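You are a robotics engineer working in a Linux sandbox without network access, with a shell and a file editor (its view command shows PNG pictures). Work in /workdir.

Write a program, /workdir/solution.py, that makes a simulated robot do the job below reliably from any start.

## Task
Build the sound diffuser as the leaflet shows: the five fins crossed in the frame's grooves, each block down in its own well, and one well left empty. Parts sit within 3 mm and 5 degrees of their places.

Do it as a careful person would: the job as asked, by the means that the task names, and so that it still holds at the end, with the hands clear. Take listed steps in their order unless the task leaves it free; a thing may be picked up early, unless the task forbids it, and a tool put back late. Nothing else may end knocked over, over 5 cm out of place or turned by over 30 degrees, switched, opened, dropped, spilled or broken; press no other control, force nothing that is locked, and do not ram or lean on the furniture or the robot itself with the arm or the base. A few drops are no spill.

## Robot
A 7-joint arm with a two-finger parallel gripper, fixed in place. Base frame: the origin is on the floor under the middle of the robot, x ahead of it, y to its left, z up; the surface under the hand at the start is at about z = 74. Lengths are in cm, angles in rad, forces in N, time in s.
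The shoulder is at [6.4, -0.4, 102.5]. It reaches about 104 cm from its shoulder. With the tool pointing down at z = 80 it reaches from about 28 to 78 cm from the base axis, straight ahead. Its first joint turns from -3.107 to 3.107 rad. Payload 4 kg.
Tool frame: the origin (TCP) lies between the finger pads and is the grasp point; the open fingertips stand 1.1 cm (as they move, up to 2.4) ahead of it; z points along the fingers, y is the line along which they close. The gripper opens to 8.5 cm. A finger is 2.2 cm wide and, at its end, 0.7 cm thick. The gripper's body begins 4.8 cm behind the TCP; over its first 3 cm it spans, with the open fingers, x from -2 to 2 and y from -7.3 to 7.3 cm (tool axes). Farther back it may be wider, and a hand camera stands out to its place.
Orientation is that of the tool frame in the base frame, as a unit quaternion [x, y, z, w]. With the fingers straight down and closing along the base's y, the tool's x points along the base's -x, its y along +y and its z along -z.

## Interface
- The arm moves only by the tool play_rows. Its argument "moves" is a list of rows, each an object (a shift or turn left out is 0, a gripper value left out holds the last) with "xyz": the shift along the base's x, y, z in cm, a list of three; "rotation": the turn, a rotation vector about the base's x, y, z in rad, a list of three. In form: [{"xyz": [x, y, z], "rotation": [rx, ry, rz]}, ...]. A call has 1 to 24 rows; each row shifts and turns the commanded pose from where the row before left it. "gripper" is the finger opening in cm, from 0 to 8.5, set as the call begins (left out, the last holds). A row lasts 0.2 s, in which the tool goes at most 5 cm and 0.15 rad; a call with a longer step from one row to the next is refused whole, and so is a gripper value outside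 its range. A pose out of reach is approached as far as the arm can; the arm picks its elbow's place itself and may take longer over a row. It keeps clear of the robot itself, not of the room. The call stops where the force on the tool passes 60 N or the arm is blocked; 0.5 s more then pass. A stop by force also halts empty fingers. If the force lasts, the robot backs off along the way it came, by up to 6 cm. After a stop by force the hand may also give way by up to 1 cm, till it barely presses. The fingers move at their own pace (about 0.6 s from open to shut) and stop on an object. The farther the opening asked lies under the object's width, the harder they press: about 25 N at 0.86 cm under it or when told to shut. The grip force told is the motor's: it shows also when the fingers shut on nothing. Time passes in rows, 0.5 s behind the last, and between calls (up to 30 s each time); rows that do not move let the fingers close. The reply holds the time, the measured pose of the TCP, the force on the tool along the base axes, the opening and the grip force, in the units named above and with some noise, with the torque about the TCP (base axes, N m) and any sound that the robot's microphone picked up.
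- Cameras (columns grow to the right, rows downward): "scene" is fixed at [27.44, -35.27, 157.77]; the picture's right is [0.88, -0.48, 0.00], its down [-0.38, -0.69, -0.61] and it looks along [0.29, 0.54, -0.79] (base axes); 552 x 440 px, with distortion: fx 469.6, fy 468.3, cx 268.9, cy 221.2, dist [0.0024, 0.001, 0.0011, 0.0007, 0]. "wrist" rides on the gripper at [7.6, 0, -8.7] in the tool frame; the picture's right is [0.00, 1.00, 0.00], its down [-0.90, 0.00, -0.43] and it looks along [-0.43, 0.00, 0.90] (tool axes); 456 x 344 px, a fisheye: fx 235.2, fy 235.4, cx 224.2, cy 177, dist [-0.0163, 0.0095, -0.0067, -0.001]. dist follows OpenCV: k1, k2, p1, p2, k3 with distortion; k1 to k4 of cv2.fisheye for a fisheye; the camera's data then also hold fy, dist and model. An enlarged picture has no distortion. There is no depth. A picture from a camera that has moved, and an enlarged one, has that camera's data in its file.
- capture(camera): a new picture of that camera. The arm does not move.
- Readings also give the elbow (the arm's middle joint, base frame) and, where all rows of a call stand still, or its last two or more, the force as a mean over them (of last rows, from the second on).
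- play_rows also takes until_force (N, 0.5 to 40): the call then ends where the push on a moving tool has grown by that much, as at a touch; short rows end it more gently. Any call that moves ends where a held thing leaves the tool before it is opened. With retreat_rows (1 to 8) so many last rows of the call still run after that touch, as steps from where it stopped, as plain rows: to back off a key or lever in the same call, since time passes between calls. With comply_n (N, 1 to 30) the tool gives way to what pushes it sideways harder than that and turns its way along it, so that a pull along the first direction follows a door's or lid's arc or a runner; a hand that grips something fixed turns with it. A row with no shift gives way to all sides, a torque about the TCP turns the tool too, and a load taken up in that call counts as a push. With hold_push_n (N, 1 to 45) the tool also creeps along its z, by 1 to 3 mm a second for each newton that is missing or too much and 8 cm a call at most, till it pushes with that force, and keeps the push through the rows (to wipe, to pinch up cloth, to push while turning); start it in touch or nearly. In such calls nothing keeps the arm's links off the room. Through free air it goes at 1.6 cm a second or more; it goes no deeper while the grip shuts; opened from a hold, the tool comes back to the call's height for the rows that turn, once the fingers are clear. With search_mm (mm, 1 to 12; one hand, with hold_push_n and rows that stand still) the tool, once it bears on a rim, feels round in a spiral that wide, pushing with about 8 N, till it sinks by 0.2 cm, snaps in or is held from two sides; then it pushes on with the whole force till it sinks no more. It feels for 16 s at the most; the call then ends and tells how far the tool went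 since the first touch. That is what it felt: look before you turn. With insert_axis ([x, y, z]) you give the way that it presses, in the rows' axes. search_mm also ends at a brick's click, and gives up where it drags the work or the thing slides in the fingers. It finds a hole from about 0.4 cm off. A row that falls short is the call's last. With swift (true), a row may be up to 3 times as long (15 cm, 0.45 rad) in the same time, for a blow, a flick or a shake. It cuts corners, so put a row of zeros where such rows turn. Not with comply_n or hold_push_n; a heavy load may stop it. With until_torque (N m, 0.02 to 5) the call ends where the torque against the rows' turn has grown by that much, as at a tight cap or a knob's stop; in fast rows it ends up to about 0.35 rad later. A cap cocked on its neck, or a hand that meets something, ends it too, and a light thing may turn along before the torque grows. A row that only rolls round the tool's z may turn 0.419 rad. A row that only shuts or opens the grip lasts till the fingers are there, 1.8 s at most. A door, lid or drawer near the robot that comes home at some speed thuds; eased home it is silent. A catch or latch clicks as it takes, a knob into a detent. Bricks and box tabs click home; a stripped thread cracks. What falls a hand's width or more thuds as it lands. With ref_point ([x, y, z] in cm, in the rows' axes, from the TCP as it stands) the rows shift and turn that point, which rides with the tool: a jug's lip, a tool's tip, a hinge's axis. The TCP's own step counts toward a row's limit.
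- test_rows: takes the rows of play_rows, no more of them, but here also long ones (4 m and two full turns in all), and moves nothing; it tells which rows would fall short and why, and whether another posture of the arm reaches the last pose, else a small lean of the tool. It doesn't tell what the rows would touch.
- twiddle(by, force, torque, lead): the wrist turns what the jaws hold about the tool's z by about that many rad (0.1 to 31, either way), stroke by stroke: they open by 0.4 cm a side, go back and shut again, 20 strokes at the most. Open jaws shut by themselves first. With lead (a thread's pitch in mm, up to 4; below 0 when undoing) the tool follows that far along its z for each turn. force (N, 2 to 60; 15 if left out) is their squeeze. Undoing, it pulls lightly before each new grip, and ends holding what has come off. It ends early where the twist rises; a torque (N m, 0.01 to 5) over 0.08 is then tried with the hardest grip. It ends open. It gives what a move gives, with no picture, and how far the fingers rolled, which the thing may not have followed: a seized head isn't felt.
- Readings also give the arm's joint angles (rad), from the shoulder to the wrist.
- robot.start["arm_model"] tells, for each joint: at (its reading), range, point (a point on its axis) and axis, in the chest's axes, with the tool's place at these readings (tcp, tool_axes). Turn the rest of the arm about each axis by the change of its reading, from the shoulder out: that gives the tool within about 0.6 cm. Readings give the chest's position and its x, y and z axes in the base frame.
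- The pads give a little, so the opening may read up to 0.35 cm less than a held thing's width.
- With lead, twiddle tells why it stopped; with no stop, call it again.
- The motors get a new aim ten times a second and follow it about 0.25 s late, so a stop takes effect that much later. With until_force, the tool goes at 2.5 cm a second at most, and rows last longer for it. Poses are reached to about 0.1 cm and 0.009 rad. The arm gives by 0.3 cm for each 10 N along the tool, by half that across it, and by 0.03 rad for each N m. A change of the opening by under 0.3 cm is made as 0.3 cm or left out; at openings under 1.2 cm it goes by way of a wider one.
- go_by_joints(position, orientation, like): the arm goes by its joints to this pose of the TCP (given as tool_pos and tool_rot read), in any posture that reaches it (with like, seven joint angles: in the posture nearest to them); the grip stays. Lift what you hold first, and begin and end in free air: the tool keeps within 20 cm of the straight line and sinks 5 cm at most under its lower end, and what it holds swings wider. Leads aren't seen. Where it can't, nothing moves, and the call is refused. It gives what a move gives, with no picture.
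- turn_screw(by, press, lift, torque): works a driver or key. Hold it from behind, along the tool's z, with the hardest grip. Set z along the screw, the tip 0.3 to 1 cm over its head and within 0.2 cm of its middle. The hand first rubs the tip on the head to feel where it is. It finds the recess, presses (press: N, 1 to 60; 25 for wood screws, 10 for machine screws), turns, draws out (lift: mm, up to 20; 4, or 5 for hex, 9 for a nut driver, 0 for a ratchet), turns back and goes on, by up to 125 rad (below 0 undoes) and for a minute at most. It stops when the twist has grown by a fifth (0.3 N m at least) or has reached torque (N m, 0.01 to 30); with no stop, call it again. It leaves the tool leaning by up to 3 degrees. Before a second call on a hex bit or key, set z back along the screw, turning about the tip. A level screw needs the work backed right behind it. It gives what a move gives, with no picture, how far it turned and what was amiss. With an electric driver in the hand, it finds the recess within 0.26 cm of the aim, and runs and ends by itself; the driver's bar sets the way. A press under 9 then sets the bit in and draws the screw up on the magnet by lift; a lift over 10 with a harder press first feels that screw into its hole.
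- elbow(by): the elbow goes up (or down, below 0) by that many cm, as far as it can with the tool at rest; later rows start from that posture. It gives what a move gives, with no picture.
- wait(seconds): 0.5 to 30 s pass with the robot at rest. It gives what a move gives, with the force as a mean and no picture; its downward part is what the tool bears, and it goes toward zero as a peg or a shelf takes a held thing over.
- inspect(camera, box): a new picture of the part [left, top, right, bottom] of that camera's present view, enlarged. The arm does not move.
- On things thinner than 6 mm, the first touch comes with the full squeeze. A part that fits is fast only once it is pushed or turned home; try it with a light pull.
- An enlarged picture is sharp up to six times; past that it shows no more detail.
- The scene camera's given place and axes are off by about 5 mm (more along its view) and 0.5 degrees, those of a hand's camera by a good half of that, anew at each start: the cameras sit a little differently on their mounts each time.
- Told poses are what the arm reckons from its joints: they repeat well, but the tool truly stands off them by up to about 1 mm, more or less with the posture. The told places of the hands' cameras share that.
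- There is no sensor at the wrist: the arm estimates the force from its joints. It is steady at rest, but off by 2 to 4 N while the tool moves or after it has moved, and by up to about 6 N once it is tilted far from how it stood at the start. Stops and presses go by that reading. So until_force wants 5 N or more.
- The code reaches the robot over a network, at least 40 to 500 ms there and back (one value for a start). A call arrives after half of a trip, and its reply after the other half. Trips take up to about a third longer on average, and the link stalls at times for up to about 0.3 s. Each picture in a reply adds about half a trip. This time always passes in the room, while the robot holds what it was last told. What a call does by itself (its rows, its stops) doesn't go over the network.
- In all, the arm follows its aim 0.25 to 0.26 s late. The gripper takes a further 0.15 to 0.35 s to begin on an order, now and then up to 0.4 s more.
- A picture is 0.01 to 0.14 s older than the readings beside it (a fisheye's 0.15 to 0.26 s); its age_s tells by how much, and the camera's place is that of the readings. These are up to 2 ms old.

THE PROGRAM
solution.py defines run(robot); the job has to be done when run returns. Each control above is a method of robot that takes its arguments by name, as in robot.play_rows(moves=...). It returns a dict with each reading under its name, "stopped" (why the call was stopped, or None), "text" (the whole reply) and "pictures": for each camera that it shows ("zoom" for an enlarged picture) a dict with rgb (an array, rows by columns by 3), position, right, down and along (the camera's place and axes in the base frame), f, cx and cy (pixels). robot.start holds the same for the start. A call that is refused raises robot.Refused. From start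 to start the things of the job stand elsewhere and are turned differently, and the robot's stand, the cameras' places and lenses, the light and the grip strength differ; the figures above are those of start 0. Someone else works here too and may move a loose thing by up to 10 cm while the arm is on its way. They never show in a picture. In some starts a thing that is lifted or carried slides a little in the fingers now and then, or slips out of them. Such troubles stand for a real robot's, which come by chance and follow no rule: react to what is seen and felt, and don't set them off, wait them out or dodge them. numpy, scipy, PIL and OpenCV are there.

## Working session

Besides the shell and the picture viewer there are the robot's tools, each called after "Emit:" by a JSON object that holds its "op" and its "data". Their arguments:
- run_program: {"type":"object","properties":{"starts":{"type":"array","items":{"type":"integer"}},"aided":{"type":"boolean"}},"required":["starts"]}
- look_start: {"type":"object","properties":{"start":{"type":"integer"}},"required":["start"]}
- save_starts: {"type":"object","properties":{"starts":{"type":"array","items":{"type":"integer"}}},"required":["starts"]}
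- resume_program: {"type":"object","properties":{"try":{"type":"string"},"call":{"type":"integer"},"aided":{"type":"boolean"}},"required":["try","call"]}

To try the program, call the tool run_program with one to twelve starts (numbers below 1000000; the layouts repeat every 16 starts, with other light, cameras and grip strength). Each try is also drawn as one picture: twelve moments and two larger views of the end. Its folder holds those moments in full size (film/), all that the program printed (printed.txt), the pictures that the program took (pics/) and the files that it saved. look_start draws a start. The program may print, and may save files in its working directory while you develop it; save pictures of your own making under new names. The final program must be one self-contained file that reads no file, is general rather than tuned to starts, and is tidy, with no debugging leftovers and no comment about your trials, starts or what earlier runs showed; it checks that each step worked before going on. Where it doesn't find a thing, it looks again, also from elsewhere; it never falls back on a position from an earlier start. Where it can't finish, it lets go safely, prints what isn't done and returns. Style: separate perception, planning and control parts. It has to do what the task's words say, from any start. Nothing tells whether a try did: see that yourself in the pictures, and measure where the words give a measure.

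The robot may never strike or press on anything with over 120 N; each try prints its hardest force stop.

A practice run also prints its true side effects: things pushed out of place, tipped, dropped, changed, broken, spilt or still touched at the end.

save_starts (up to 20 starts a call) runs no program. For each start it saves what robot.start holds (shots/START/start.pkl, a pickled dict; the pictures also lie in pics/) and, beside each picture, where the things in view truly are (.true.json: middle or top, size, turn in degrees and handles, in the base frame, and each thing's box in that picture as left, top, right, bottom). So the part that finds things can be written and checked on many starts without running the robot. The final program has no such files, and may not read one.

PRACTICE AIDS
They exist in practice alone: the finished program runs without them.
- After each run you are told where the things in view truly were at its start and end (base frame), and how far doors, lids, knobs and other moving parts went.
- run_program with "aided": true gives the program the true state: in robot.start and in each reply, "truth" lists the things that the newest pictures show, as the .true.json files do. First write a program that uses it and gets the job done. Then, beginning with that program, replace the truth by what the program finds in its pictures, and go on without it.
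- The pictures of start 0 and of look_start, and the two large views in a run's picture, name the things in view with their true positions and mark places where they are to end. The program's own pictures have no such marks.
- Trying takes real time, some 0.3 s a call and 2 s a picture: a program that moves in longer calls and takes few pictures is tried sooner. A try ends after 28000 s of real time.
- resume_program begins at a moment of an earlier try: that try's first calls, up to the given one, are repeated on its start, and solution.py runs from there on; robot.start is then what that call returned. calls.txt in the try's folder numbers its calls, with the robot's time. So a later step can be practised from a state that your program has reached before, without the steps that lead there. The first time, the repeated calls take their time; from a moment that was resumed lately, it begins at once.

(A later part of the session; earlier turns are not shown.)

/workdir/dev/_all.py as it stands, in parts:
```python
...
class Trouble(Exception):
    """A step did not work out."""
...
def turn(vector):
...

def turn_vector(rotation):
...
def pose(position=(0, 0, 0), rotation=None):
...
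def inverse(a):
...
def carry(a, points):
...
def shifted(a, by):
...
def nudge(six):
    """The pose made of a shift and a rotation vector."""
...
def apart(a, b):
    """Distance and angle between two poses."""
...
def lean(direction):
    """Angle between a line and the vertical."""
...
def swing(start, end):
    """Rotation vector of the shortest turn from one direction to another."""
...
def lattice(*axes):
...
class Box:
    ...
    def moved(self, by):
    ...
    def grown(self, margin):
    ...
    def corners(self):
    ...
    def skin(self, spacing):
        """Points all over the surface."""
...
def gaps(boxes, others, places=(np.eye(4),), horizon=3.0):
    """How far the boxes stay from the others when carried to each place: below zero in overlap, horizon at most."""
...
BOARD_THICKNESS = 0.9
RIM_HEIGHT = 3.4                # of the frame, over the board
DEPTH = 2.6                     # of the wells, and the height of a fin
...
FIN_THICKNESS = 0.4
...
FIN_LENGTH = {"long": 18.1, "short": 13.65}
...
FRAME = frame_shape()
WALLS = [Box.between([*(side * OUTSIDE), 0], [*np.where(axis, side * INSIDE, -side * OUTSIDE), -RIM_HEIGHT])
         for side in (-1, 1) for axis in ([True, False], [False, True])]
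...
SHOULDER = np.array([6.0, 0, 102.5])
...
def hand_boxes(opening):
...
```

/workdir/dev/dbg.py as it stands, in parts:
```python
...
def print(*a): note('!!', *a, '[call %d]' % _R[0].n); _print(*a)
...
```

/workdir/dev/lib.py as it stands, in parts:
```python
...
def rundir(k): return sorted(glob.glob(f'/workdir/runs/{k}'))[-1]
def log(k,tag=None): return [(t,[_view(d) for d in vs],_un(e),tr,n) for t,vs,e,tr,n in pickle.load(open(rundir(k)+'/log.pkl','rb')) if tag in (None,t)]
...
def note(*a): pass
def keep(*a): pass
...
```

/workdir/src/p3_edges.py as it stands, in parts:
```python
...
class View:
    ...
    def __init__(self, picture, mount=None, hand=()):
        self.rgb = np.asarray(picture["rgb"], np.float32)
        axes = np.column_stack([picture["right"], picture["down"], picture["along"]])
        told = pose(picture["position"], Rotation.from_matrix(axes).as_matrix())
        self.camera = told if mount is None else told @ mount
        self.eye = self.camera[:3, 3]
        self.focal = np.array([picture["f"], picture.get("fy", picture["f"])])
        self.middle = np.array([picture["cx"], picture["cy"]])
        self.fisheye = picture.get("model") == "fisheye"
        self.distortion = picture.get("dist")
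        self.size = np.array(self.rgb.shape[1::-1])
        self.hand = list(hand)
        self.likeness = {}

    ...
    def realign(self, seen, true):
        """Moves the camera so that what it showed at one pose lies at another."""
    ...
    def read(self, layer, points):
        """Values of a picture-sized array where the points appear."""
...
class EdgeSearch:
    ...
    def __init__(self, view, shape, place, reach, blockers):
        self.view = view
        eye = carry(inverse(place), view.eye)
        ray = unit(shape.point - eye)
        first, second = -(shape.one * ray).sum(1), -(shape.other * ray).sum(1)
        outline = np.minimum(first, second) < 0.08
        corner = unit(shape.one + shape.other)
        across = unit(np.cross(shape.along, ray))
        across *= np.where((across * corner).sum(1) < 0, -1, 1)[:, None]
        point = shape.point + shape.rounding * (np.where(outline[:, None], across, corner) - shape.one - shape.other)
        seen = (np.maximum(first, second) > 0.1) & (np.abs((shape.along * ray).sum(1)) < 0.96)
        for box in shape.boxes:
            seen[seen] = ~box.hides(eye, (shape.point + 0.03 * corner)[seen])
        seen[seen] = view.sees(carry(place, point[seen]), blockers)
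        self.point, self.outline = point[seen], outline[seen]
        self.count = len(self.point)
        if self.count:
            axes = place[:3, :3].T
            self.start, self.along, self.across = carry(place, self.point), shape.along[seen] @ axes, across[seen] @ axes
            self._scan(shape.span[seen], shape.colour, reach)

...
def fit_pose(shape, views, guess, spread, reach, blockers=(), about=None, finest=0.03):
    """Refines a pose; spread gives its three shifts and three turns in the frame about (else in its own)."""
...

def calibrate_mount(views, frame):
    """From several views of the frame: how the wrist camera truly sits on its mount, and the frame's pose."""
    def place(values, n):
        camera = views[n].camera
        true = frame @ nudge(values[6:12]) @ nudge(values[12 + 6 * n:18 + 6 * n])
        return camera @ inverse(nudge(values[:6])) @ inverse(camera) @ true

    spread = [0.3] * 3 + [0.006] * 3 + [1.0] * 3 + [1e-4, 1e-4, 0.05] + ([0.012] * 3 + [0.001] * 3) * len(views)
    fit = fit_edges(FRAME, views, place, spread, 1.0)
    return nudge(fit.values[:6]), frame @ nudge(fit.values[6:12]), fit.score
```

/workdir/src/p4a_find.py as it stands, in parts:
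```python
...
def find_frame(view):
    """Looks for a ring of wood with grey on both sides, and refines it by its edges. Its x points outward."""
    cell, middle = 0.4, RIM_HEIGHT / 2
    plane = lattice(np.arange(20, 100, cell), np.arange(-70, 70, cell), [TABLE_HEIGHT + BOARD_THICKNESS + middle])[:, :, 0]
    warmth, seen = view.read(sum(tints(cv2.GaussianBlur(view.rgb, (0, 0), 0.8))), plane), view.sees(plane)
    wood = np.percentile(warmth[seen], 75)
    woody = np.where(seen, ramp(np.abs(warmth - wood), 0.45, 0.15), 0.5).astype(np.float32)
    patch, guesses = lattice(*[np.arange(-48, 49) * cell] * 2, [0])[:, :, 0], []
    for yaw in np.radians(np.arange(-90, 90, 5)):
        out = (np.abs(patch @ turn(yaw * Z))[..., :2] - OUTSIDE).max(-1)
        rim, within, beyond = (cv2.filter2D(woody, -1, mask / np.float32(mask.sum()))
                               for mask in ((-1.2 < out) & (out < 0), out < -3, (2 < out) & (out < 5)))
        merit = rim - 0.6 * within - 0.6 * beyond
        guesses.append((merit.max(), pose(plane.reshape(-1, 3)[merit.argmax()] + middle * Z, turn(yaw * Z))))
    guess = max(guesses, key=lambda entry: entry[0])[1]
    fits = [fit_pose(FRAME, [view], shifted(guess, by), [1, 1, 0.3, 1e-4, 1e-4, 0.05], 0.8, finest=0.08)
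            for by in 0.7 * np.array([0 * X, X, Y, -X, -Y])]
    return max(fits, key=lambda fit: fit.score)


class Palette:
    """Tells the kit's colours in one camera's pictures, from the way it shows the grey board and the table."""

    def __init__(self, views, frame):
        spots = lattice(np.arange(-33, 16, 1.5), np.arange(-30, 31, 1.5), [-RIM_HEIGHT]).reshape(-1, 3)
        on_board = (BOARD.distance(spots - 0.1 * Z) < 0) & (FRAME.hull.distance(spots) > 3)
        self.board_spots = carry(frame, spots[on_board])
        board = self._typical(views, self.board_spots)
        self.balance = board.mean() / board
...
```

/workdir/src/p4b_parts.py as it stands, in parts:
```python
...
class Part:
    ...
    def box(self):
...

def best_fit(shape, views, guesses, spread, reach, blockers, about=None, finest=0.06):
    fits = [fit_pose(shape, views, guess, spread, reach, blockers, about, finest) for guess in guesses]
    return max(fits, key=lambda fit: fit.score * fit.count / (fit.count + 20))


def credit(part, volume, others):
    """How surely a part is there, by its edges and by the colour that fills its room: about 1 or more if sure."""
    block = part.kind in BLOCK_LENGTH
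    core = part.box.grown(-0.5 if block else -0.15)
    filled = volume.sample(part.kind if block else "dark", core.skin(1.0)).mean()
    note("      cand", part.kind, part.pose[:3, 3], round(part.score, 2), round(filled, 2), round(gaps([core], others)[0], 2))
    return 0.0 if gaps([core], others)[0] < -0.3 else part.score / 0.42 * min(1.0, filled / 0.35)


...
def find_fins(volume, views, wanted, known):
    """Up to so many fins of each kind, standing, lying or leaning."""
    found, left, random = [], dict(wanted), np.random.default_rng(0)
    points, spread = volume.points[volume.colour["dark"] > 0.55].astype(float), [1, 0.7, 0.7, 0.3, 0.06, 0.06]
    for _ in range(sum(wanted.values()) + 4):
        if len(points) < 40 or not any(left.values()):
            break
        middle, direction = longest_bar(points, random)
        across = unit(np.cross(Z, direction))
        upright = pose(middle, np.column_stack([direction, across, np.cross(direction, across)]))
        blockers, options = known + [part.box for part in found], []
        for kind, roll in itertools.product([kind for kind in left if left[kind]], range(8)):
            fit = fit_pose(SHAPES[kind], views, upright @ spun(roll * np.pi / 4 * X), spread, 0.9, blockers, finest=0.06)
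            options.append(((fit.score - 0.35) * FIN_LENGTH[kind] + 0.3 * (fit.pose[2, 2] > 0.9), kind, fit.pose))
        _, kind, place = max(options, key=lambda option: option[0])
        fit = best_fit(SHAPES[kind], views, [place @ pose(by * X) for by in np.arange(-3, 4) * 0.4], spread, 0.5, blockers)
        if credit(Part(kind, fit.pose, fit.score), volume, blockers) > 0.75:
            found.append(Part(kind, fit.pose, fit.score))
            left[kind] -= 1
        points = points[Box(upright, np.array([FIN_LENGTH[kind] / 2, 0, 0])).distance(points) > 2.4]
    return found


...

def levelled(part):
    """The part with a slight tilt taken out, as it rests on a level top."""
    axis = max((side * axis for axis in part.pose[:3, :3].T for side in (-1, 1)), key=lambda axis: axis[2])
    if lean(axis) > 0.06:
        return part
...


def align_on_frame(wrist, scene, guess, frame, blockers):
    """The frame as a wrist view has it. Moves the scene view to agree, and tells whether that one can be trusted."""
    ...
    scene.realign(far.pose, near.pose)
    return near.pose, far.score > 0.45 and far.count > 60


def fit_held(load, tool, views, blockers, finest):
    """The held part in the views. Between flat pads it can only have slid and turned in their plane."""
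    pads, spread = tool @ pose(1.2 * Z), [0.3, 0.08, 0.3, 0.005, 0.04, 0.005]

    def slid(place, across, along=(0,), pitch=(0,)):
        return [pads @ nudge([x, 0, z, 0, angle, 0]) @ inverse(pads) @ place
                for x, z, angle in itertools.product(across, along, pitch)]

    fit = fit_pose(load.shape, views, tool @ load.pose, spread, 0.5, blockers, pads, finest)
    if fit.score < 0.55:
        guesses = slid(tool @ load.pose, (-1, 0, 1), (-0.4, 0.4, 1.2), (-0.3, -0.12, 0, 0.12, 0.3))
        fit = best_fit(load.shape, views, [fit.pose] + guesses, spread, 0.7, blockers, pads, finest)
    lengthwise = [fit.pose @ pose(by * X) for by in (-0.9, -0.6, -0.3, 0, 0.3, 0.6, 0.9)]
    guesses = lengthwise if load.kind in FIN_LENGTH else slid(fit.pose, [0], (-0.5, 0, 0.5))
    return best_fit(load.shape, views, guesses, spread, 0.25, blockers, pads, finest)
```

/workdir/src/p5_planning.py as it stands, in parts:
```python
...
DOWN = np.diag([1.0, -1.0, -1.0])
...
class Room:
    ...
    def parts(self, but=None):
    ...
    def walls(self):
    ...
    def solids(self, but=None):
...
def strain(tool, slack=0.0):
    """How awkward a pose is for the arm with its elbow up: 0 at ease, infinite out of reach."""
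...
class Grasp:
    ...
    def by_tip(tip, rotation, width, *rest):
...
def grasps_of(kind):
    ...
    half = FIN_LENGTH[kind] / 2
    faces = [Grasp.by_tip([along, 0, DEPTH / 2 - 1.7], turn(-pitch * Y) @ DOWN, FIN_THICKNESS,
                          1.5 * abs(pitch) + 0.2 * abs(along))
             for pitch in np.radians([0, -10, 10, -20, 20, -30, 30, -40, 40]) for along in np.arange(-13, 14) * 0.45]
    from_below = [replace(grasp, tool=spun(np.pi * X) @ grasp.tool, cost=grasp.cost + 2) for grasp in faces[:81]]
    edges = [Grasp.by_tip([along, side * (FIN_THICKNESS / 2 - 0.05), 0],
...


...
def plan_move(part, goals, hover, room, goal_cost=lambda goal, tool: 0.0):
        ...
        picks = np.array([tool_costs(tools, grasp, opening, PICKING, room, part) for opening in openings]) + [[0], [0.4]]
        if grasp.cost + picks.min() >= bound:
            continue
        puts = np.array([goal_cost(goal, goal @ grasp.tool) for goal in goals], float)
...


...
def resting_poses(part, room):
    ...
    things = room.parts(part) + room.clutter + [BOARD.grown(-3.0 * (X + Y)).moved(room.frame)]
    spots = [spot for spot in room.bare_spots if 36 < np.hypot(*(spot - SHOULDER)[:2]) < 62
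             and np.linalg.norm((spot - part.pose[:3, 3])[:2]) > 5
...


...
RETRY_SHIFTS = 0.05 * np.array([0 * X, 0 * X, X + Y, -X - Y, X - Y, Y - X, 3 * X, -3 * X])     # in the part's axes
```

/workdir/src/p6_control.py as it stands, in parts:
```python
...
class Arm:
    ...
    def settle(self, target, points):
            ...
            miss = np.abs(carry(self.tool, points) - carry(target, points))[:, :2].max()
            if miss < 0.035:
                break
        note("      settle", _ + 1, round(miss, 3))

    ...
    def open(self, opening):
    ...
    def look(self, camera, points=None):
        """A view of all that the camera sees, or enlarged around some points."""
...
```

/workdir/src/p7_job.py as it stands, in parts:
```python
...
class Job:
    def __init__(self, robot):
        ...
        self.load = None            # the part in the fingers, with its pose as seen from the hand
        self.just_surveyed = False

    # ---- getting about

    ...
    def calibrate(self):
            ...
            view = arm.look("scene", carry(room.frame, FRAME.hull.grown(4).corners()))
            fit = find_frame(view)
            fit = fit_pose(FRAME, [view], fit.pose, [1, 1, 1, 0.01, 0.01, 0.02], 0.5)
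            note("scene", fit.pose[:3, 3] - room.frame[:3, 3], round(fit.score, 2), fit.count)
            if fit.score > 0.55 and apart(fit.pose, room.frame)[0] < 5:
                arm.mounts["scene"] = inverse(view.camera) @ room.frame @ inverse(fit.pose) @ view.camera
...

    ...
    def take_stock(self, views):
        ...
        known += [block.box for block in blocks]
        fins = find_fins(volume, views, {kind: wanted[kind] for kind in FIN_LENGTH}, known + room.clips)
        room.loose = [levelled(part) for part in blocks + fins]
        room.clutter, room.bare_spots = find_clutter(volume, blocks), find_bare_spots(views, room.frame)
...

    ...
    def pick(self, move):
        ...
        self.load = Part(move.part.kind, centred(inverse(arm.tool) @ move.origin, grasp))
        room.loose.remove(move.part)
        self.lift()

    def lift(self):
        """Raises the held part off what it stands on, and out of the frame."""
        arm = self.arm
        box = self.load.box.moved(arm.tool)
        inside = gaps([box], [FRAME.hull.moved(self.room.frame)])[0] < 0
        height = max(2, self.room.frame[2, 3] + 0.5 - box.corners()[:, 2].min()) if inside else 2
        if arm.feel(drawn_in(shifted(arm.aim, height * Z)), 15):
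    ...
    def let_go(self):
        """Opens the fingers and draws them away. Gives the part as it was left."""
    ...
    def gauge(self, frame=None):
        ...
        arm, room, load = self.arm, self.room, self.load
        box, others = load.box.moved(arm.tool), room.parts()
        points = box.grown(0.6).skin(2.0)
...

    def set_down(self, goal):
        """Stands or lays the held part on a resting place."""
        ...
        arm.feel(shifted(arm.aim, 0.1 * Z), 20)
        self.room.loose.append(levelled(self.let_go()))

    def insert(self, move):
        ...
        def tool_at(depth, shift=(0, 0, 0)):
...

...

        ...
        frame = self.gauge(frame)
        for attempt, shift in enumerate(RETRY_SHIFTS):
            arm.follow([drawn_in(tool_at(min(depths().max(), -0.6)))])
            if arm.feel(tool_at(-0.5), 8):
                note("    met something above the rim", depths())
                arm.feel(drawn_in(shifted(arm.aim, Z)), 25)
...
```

View /workdir/pics/a.png

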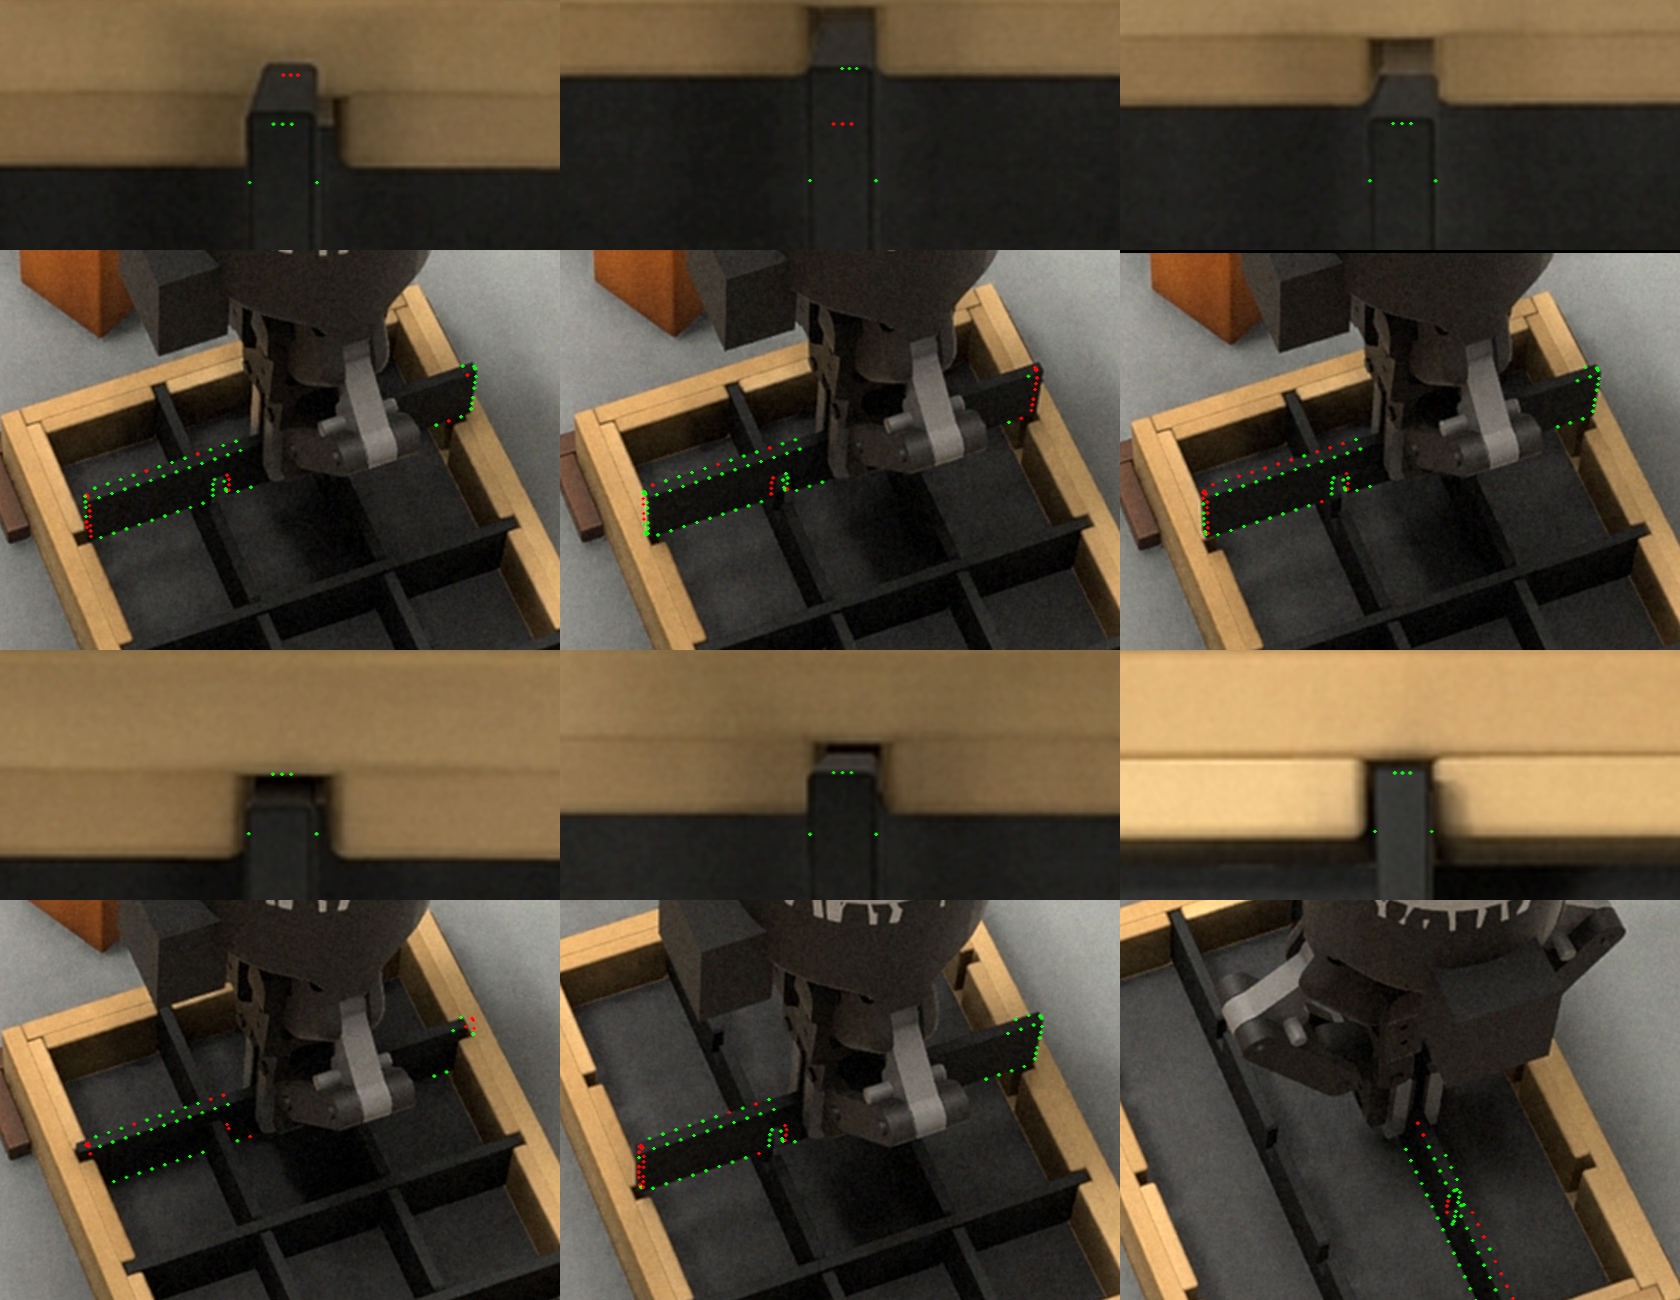

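```bash
cd /workdir; cat > dev/ed.py <<'E'
def sub(f,a,b,c=1):
    f='/workdir/src/'+f; s=open(f).read(); assert a in s,(f,a); open(f,'w').write(s.replace(a,b,c))
def cut(f,a,b,new):
    f='/workdir/src/'+f; s=open(f).read(); i=s.index(a); j=s.index(b,i) if b else len(s); open(f,'w').write(s[:i]+new+s[j:])
E
python3 - <<'E'
exec(open('dev/ed.py').read())
f='p3_edges.py'
sub(f,"seen = (np.maximum(first, second) > 0.1) &","seen = (np.maximum(first, second) > 0.03) &")
sub(f,"outline = np.minimum(first, second) < 0.08","outline = np.minimum(first, second) < 0.03")
sub(f,'''        self.eye = self.camera[:3, 3]
        return self
''','''        self.eye, self.hand = self.camera[:3, 3], [box.moved(change) for box in self.hand]
        return self
''')
sub(f,'''def calibrate_mount(''','''def best_fit(shape, views, guesses, spread, reach, blockers=(), about=None, finest=0.08):
    fits = [fit_pose(shape, views, guess, spread, reach, blockers, about, finest) for guess in guesses]
    return max(fits, key=lambda fit: fit.score * fit.count / (fit.count + 20))


def calibrate_mount(''')
f='p4a_find.py'
cut(f,"    fits = [fit_pose(FRAME, [view], shifted(guess","class Palette",'''    return place_frame(view, guess, 1)


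def place_frame(view, guess, rings):
    """The frame by its edges, tried from a grid of places around a guess."""
    offsets = lattice(*[0.8 * np.arange(-rings, rings + 1)] * 2, [0]).reshape(-1, 3)
    return best_fit(FRAME, [view], [shifted(guess, by) for by in offsets], [1, 1, 0.3, 1e-4, 1e-4, 0.05], 0.8)


''')
f='p4b_parts.py'
cut(f,"def best_fit(","def credit(","")
sub(f,"part.score / 0.42 * min(1.0, filled / 0.35)","part.score / 0.4 * min(1.0, filled / 0.35)")
sub(f,"spread, 0.9, blockers, finest=0.06)","spread, 0.9, blockers, finest=0.08)")
cut(f,"def levelled(","def align_on_frame(",'''def settled(part, frame):
    """The part with small errors taken out where it plainly rests flat, and on the board or the table."""
    axis = max((side * axis for axis in part.pose[:3, :3].T for side in (-1, 1)), key=lambda axis: axis[2])
    if lean(axis) > 0.07:
        return part
    part = replace(part, pose=pose(part.pose[:3, 3], turn(swing(axis, Z)) @ part.pose[:3, :3]))
    heights = part.box.corners()[:, 2].min() - (frame[2, 3] - RIM_HEIGHT - np.array([0, BOARD_THICKNESS]))
    height = min(heights, key=abs)
    return replace(part, pose=shifted(part.pose, -height * Z)) if abs(height) < 0.4 else part


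''')
sub(f,"far.score > 0.45 and far.count > 60","far.score > 0.58 and far.count > 60")
cut(f,"def fit_held(",None,'''def fit_held(load, tool, views, blockers, finest):
    """The held part in the views. Between flat pads it can only have slid and turned in their plane."""
    pads, spread = tool @ pose(1.2 * Z), [0.3, 0.08, 0.3, 0.005, 0.04, 0.005]

    def slid(place, across, along=(0,), pitch=(0,)):
        return [pads @ nudge([x, 0, z, 0, angle, 0]) @ inverse(pads) @ place
                for x, z, angle in itertools.product(across, along, pitch)]

    fit = fit_pose(load.shape, views, tool @ load.pose, spread, 0.5, blockers, pads, finest)
    if fit.score < 0.5:
        guesses = slid(tool @ load.pose, (-1, 0, 1), (-0.4, 0.4, 1.2), (-0.3, -0.12, 0, 0.12, 0.3))
        fit = best_fit(load.shape, views, [fit.pose] + guesses, spread, 0.7, blockers, pads, finest)
    guesses = lengthwise(fit.pose) if load.kind in FIN_LENGTH else slid(fit.pose, [0], (-0.5, 0, 0.5))
    return best_fit(load.shape, views, guesses, spread, 0.25, blockers, pads, finest)


def lengthwise(place):
    """Poses along a fin's length: only its few short edges tell them apart, so each has to be tried."""
    return [place @ pose(by * X) for by in np.arange(-4, 5) * 0.2]


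def fit_unmoved(load, tool, views, earlier, blockers):
    """A held fin on the view that it has not moved in the fingers, so that earlier views count too."""
    firm = np.array([0.3, 0.05, 0.02, 0.004, 0.002, 0.004])
    fit = best_fit(load.shape, views + earlier, lengthwise(tool @ load.pose), firm, 0.2, blockers, finest=0.03)
    return fit_pose(load.shape, views, fit.pose, firm * [0.01, 1, 0.1, 1, 0.1, 1], 0.1, blockers)


''')
f='p5_planning.py'
sub(f,'''    faces = [Grasp.by_tip([along, 0, DEPTH / 2 - 1.7], turn(-pitch * Y) @ DOWN, FIN_THICKNESS,
                          1.5 * abs(pitch) + 0.2 * abs(along))
             for pitch in np.radians([0, -10, 10, -20, 20, -30, 30, -40, 40]) for along in np.arange(-13, 14) * 0.45]
''','''    faces = [Grasp.by_tip([along, 0, DEPTH / 2 - depth], turn(-pitch * Y) @ DOWN, FIN_THICKNESS,
                          1.5 * abs(pitch) + 0.2 * abs(along) + 1.7 - depth)
             for depth in (1.7, 1.1) for pitch in np.radians([0, -10, 10, -20, 20, -30, 30, -40, 40])
             for along in np.arange(-13, 14) * 0.45]
''')
sub(f,'''        if grasp.cost + picks.min() >= bound:
''','''        picks[:, gaps(hand_boxes(grasp.width), room.solids(part), tools, 1.0) < grasp.margin] = np.inf
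        if grasp.cost + picks.min() >= bound:
''')
sub(f,"if 36 < np.hypot(*(spot - SHOULDER)[:2]) < 62","if 27 < np.hypot(*(spot - SHOULDER)[:2]) < 62")
f='p6_control.py'
sub(f,'''            if miss < 0.035:
                break
''','''            note("        miss", (carry(self.tool, points) - carry(target, points))[[0, -1], :2].ravel() * 100)
            if miss < 0.035:
                break
''')
f='p7_job.py'
sub(f,'''            fit = find_frame(view)
            fit = fit_pose(FRAME, [view], fit.pose, [1, 1, 1, 0.01, 0.01, 0.02], 0.5)
''','''            fit = fit_pose(FRAME, [view], place_frame(view, room.frame, 3).pose, [1, 1, 1, 0.01, 0.01, 0.02], 0.5)
''')
sub(f,"if fit.score > 0.55 and apart(fit.pose, room.frame)[0] < 5:","if fit.score > 0.6:")
sub(f,"known + room.clips)","known)")
sub(f,"[levelled(part) for part in blocks + fins]","[settled(part, room.frame) for part in blocks + fins]")
sub(f,"levelled(self.let_go())","settled(self.let_go(), self.room.frame)")
sub(f,'''        self.just_surveyed = False

''','''        self.load_views = []        # wrist views of the load since it last moved in the fingers, as seen from the hand
        self.just_surveyed = False

''')
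sub(f,'''        room.loose.remove(move.part)
        self.lift()
''','''        room.loose.remove(move.part)
        self.lift()
        self.load_views = []
        if self.load.kind in FIN_LENGTH:        # its ends show best here, away from the frame
            self.load_views = [arm.look("wrist", self.load_points()).realign(arm.tool, pose())]

    def load_points(self):
        return self.load.box.moved(self.arm.tool).grown(0.6).skin(2.0)
''')
cut(f,"        box, others = load.box.moved(arm.tool), room.parts()","    def set_down(",'''        box, others, points = load.box.moved(arm.tool), room.parts(), self.load_points()
        views = [arm.look("wrist", points)]
        if frame is not None:
            points = np.concatenate([points, carry(frame, FRAME.hull.skin(4.0))])
            views += [arm.look("wrist", points), arm.look("scene", points)]
            frame, trusted = align_on_frame(views[1], views[2], frame, room.frame, others + [box])
            views = views[:2 + trusted]
        else:
            views.append(arm.look("scene", points))
        fit = fit_held(load, arm.tool, views, others + room.walls(), 0.06 if frame is None else 0.03)
        keep("gauge", views, (load, arm.tool, frame, fit.pose, others))
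        if load.kind in FIN_LENGTH and frame is not None:
            earlier = [view.realign(pose(), arm.tool) for view in self.load_views]
            keep("earlier", earlier, None)
            unmoved = fit_unmoved(load, arm.tool, views, earlier, others + room.walls())
            note("      unmoved", round(unmoved.score, 2), round(fit.score, 2), (inverse(unmoved.pose) @ fit.pose)[:3, 3], turn_vector((inverse(unmoved.pose) @ fit.pose)[:3, :3]) * 1000)
            fit, earlier = (unmoved, earlier[:3]) if unmoved.score > fit.score - 0.05 else (fit, [])
            self.load_views = [view.realign(arm.tool, pose()) for view in earlier + views[:1]]
        change = inverse(load.pose) @ inverse(arm.tool) @ fit.pose
        note("    held", change[:3, 3], turn_vector(change[:3, :3]) * 1000, round(fit.score, 2), fit.count, len(views))
        if fit.score < 0.3:
            raise Trouble("the part is not to be seen in the fingers")
        load.pose = inverse(arm.tool) @ fit.pose
        return frame

''')
sub(f,'''        for attempt, shift in enumerate(RETRY_SHIFTS):
''','''        for attempt, shift in enumerate(RETRY_SHIFTS):
            if np.isinf(strain(tool_at(-0.5), 0.1)):
                raise Trouble("the part has turned too far in the fingers")
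''')
E
cat > dev/t28.py <<'E'
exec(open('/workdir/dev/lib.py').read())
import sys
np.set_printoptions(precision=2)
L=[l for l in log(sys.argv[1],'gauge') if l[2][0].kind in FIN_LENGTH]; last=-99; 
notes=open(rundir(sys.argv[1])+'/notes.txt').read().split('\n')
for tag,views,(load,tool,frame,fp,others),tr,n in L:
    if any('pitch' in l for l in notes[max(last,0):n]): cur=load; E=[]; print()
    last=n; bl=others+[b.moved(frame) for b in WALLS]
    f=fit_held(cur,tool,views,bl,0.03); E=[v.realign(pose(),tool) for v in E]
    u=fit_unmoved(cur,tool,views,E,bl); ok=u.score>f.score-.05 and len(E)>0
    p=lambda T:f"{(inverse(tool)@T)[:3,3]} {(inverse(tool)@T)[2,0]*1000:4.0f}"
    print(f"free {p(f.pose)} {f.score:.2f}  unmoved {p(u.pose)} {u.score:.2f}",'U' if ok else 'F')
    cur=Part(cur.kind,inverse(tool)@(u if ok else f).pose); E=[v.realign(tool,pose()) for v in (E[:3] if ok else [])+views[:1]]
E
python3 dev/t28.py 012_start19
```

```text
free [-0.16  0.04  1.55]  -25 0.65  unmoved [-0.07  0.06  2.01]    4 0.52 F
free [-0.18  0.05  1.52]  -27 0.61  unmoved [-0.17  0.05  1.54]  -25 0.60 U
free [-0.17  0.03  1.54]  -28 0.61  unmoved [-0.16  0.03  1.54]  -25 0.61 U
free [-0.15  0.03  1.51]  -27 0.64  unmoved [-0.15  0.03  1.53]  -24 0.63 U

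free [-0.12  0.02  1.77]  -27 0.62  unmoved [-0.16  0.02  1.92]    2 0.62 F
free [-0.13  0.    1.72]  -31 0.61  unmoved [-0.13  0.    1.75]  -28 0.61 U
free [-0.07  0.03  1.83]   -3 0.62  unmoved [-0.09  0.03  1.73]  -28 0.62 U
free [-0.11  0.05  1.72]  -31 0.61  unmoved [-0.11  0.05  1.72]  -30 0.61 U
free [-0.19  0.02  1.83]  -19 0.61  unmoved [-0.12  0.02  1.73]  -32 0.60 U
free [-0.1   0.02  1.68]  -31 0.60  unmoved [-0.11  0.02  1.71]  -32 0.58 U
free [-0.13  0.07  1.75]  -31 0.61  unmoved [-0.11  0.07  1.72]  -33 0.60 U
free [-0.11  0.02  1.73]  -29 0.62  unmoved [-0.11  0.02  1.72]  -33 0.61 U
free [-0.11  0.04  1.7 ]  -31 0.58  unmoved [-0.1   0.05  1.71]  -33 0.58 U
free [-0.21  0.02  1.85]  -17 0.59  unmoved [-0.11  0.03  1.72]  -34 0.57 U
free [-0.12  0.03  1.67]  -32 0.62  unmoved [-0.11  0.03  1.7 ]  -34 0.61 U

free [-0.54 -0.01  2.06]   -6 0.65  unmoved [-0.55 -0.01  2.08]   -5 0.65 F
free [-0.69  0.    2.02]   -3 0.62  unmoved [-0.61 -0.    2.04]   -5 0.61 U
free [-0.27  0.03  2.  ]   -2 0.63  unmoved [-0.27  0.02  2.04]   -5 0.61 U
free [-0.09  0.02  2.08]   -9 0.62  unmoved [-0.28  0.02  2.06]   -6 0.60 U

free [0.26 0.04 1.99]   -2 0.63  unmoved [0.26 0.03 2.01]   -1 0.62 F
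free [0.33 0.02 1.95]    6 0.61  unmoved [0.25 0.01 1.97]   -2 0.60 U
free [0.33 0.05 2.  ]    9 0.58  unmoved [0.16 0.05 2.01]   -4 0.57 U
free [0.38 0.02 2.  ]    9 0.64  unmoved [0.37 0.03 1.97]   -0 0.62 U
free [ 0.2  -0.    1.81]   -2 0.60  unmoved [ 0.36 -0.01  1.92]    1 0.53 F
free [0.37 0.04 1.97]    6 0.60  unmoved [0.36 0.05 1.89]   -3 0.58 U
free [0.36 0.01 1.97]   11 0.63  unmoved [0.36 0.02 1.9 ]   -1 0.59 U
free [0.42 0.01 1.98]   16 0.62  unmoved [0.37 0.03 1.91]    1 0.59 U

free [-0.25 -0.    2.  ]   -2 0.63  unmoved [-0.25  0.    1.97]   -5 0.63 F
free [-0.58  0.03  1.93]   -4 0.58  unmoved [-0.58  0.02  1.98]   -2 0.57 U
free [-0.36  0.01  1.97]   -7 0.60  unmoved [-0.31  0.    1.99]   -2 0.57 U
free [-0.4   0.05  1.98]  -17 0.59  unmoved [-0.3   0.04  2.03]   -4 0.56 U
free [-0.36 -0.    1.95]   -6 0.59  unmoved [-0.3  -0.01  2.  ]   -4 0.56 U
free [-0.32 -0.    1.98]  -11 0.62  unmoved [-0.3  -0.    1.99]   -3 0.61 U
free [-0.1   0.02  1.93]  -14 0.60  unmoved [-0.31  0.01  1.98]   -4 0.58 U
```

```bash
cd /workdir; ls; wc -l src/*; cat dev/build.sh; cat dev/ed.py; cat dev/dbg.py
```

```text
__pycache__
dev
pics
runs
shots
solution.py
src
start0
   22 src/p0_head.py
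  141 src/p1_geometry.py
  147 src/p2_models.py
  202 src/p3_edges.py
  117 src/p4a_find.py
  259 src/p4b_parts.py
  403 src/p5_planning.py
  139 src/p6_control.py
  375 src/p7_job.py
 1805 total
#!/bin/bash
# build.sh [extra]: concatenates the parts (and a dev tail) into solution.py
cd /workdir; cat src/p*.py > solution.py; for x in "$@"; do cat dev/$x >> solution.py; done; python3 -m py_compile solution.py
def sub(f,a,b,c=1):
    f='/workdir/src/'+f; s=open(f).read(); assert a in s,(f,a); open(f,'w').write(s.replace(a,b,c))
def cut(f,a,b,new):
    f='/workdir/src/'+f; s=open(f).read(); i=s.index(a); j=s.index(b,i) if b else len(s); open(f,'w').write(s[:i]+new+s[j:])


import pickle, time, traceback, copy, os
np.set_printoptions(precision=2, suppress=True, linewidth=220)
_LOG, _NOTES, _CALLS = [], [], []
def note(*a): _NOTES.append(' '.join(str(x) for x in a))
def _pack(v): return dict({k: x for k, x in v.__dict__.items() if k not in ('likeness', 'clear', 'rgb', 'hand')}, rgb=v.rgb.astype(np.uint8), hand=[(b.pose, b.half) for b in v.hand])
def _plain(x):
    if isinstance(x, (Part, Box, Slot, Room)): return ('@', type(x).__name__, _plain(dict(x.__dict__)))
    if isinstance(x, dict): return {(_plain(k) if not isinstance(k, Slot) else (k.kind, k.index)): _plain(v) for k, v in x.items()}
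    if isinstance(x, (list, tuple)): return [_plain(v) for v in x]
    return copy.deepcopy(x)
_R = []
def keep(tag, views, extra):
    _LOG.append((tag, [_pack(v) for v in views], _plain(extra), _R[0].truth, len(_NOTES)))
    if tag == 'survey':
        note('survey', len(views), len(extra.loose), 'clutter', len(extra.clutter), 'spots', len(extra.bare_spots))
        for p in extra.loose: note('   ', p.kind, p.pose[:3, 3], round(np.degrees(np.arccos(np.clip(p.pose[2, 2], -1, 1)))), round(p.score, 2))
class _Spy:
    def __init__(s, r): s.r, s.n, s.truth, s.start, s.Refused = r, 0, None, r.start, r.Refused
    def __getattr__(s, name):
        def call(**k):
            out = getattr(s.r, name)(**k); s.n += 1
            if out.get('truth'): s.truth = out['truth']
            t = out.get('text', '')
            if 'joint angles' in out: _CALLS.append((s.n, name, len(k.get('moves', [])), out['tool_pos'], out['tool_rot'], out['joint angles'], out['elbow'], out['contact_force'], out['opening'], out['stopped'], len(_NOTES), out['torque']))
            for w in ('thud', 'click', 'heard', 'sound'):
                if w in t.lower(): note('      SOUND', [l for l in t.split('\n') if w in l.lower()][0][:150]); break
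            if 'search_mm' in k: note('      ', t[:300].replace('\n', ' '))
            return out
        return call
_run = run
_print = print
def print(*a): note('!!', *a, '[call %d]' % _R[0].n); _print(*a)
def run(robot):
    _R.append(_Spy(robot)); t = time.time()
    try: _run(_R[0])
    except Exception: note(traceback.format_exc()); _print(traceback.format_exc()[-500:])
    note('calls', _R[0].n, 'time', round(time.time() - t), 'cpu', round(time.process_time()))
    open('notes.txt', 'w').write('\n'.join(_NOTES) + '\n')
    pickle.dump(_CALLS, open('calls.pkl', 'wb'))
    pickle.dump(_LOG, open('log.pkl', 'wb'))
```

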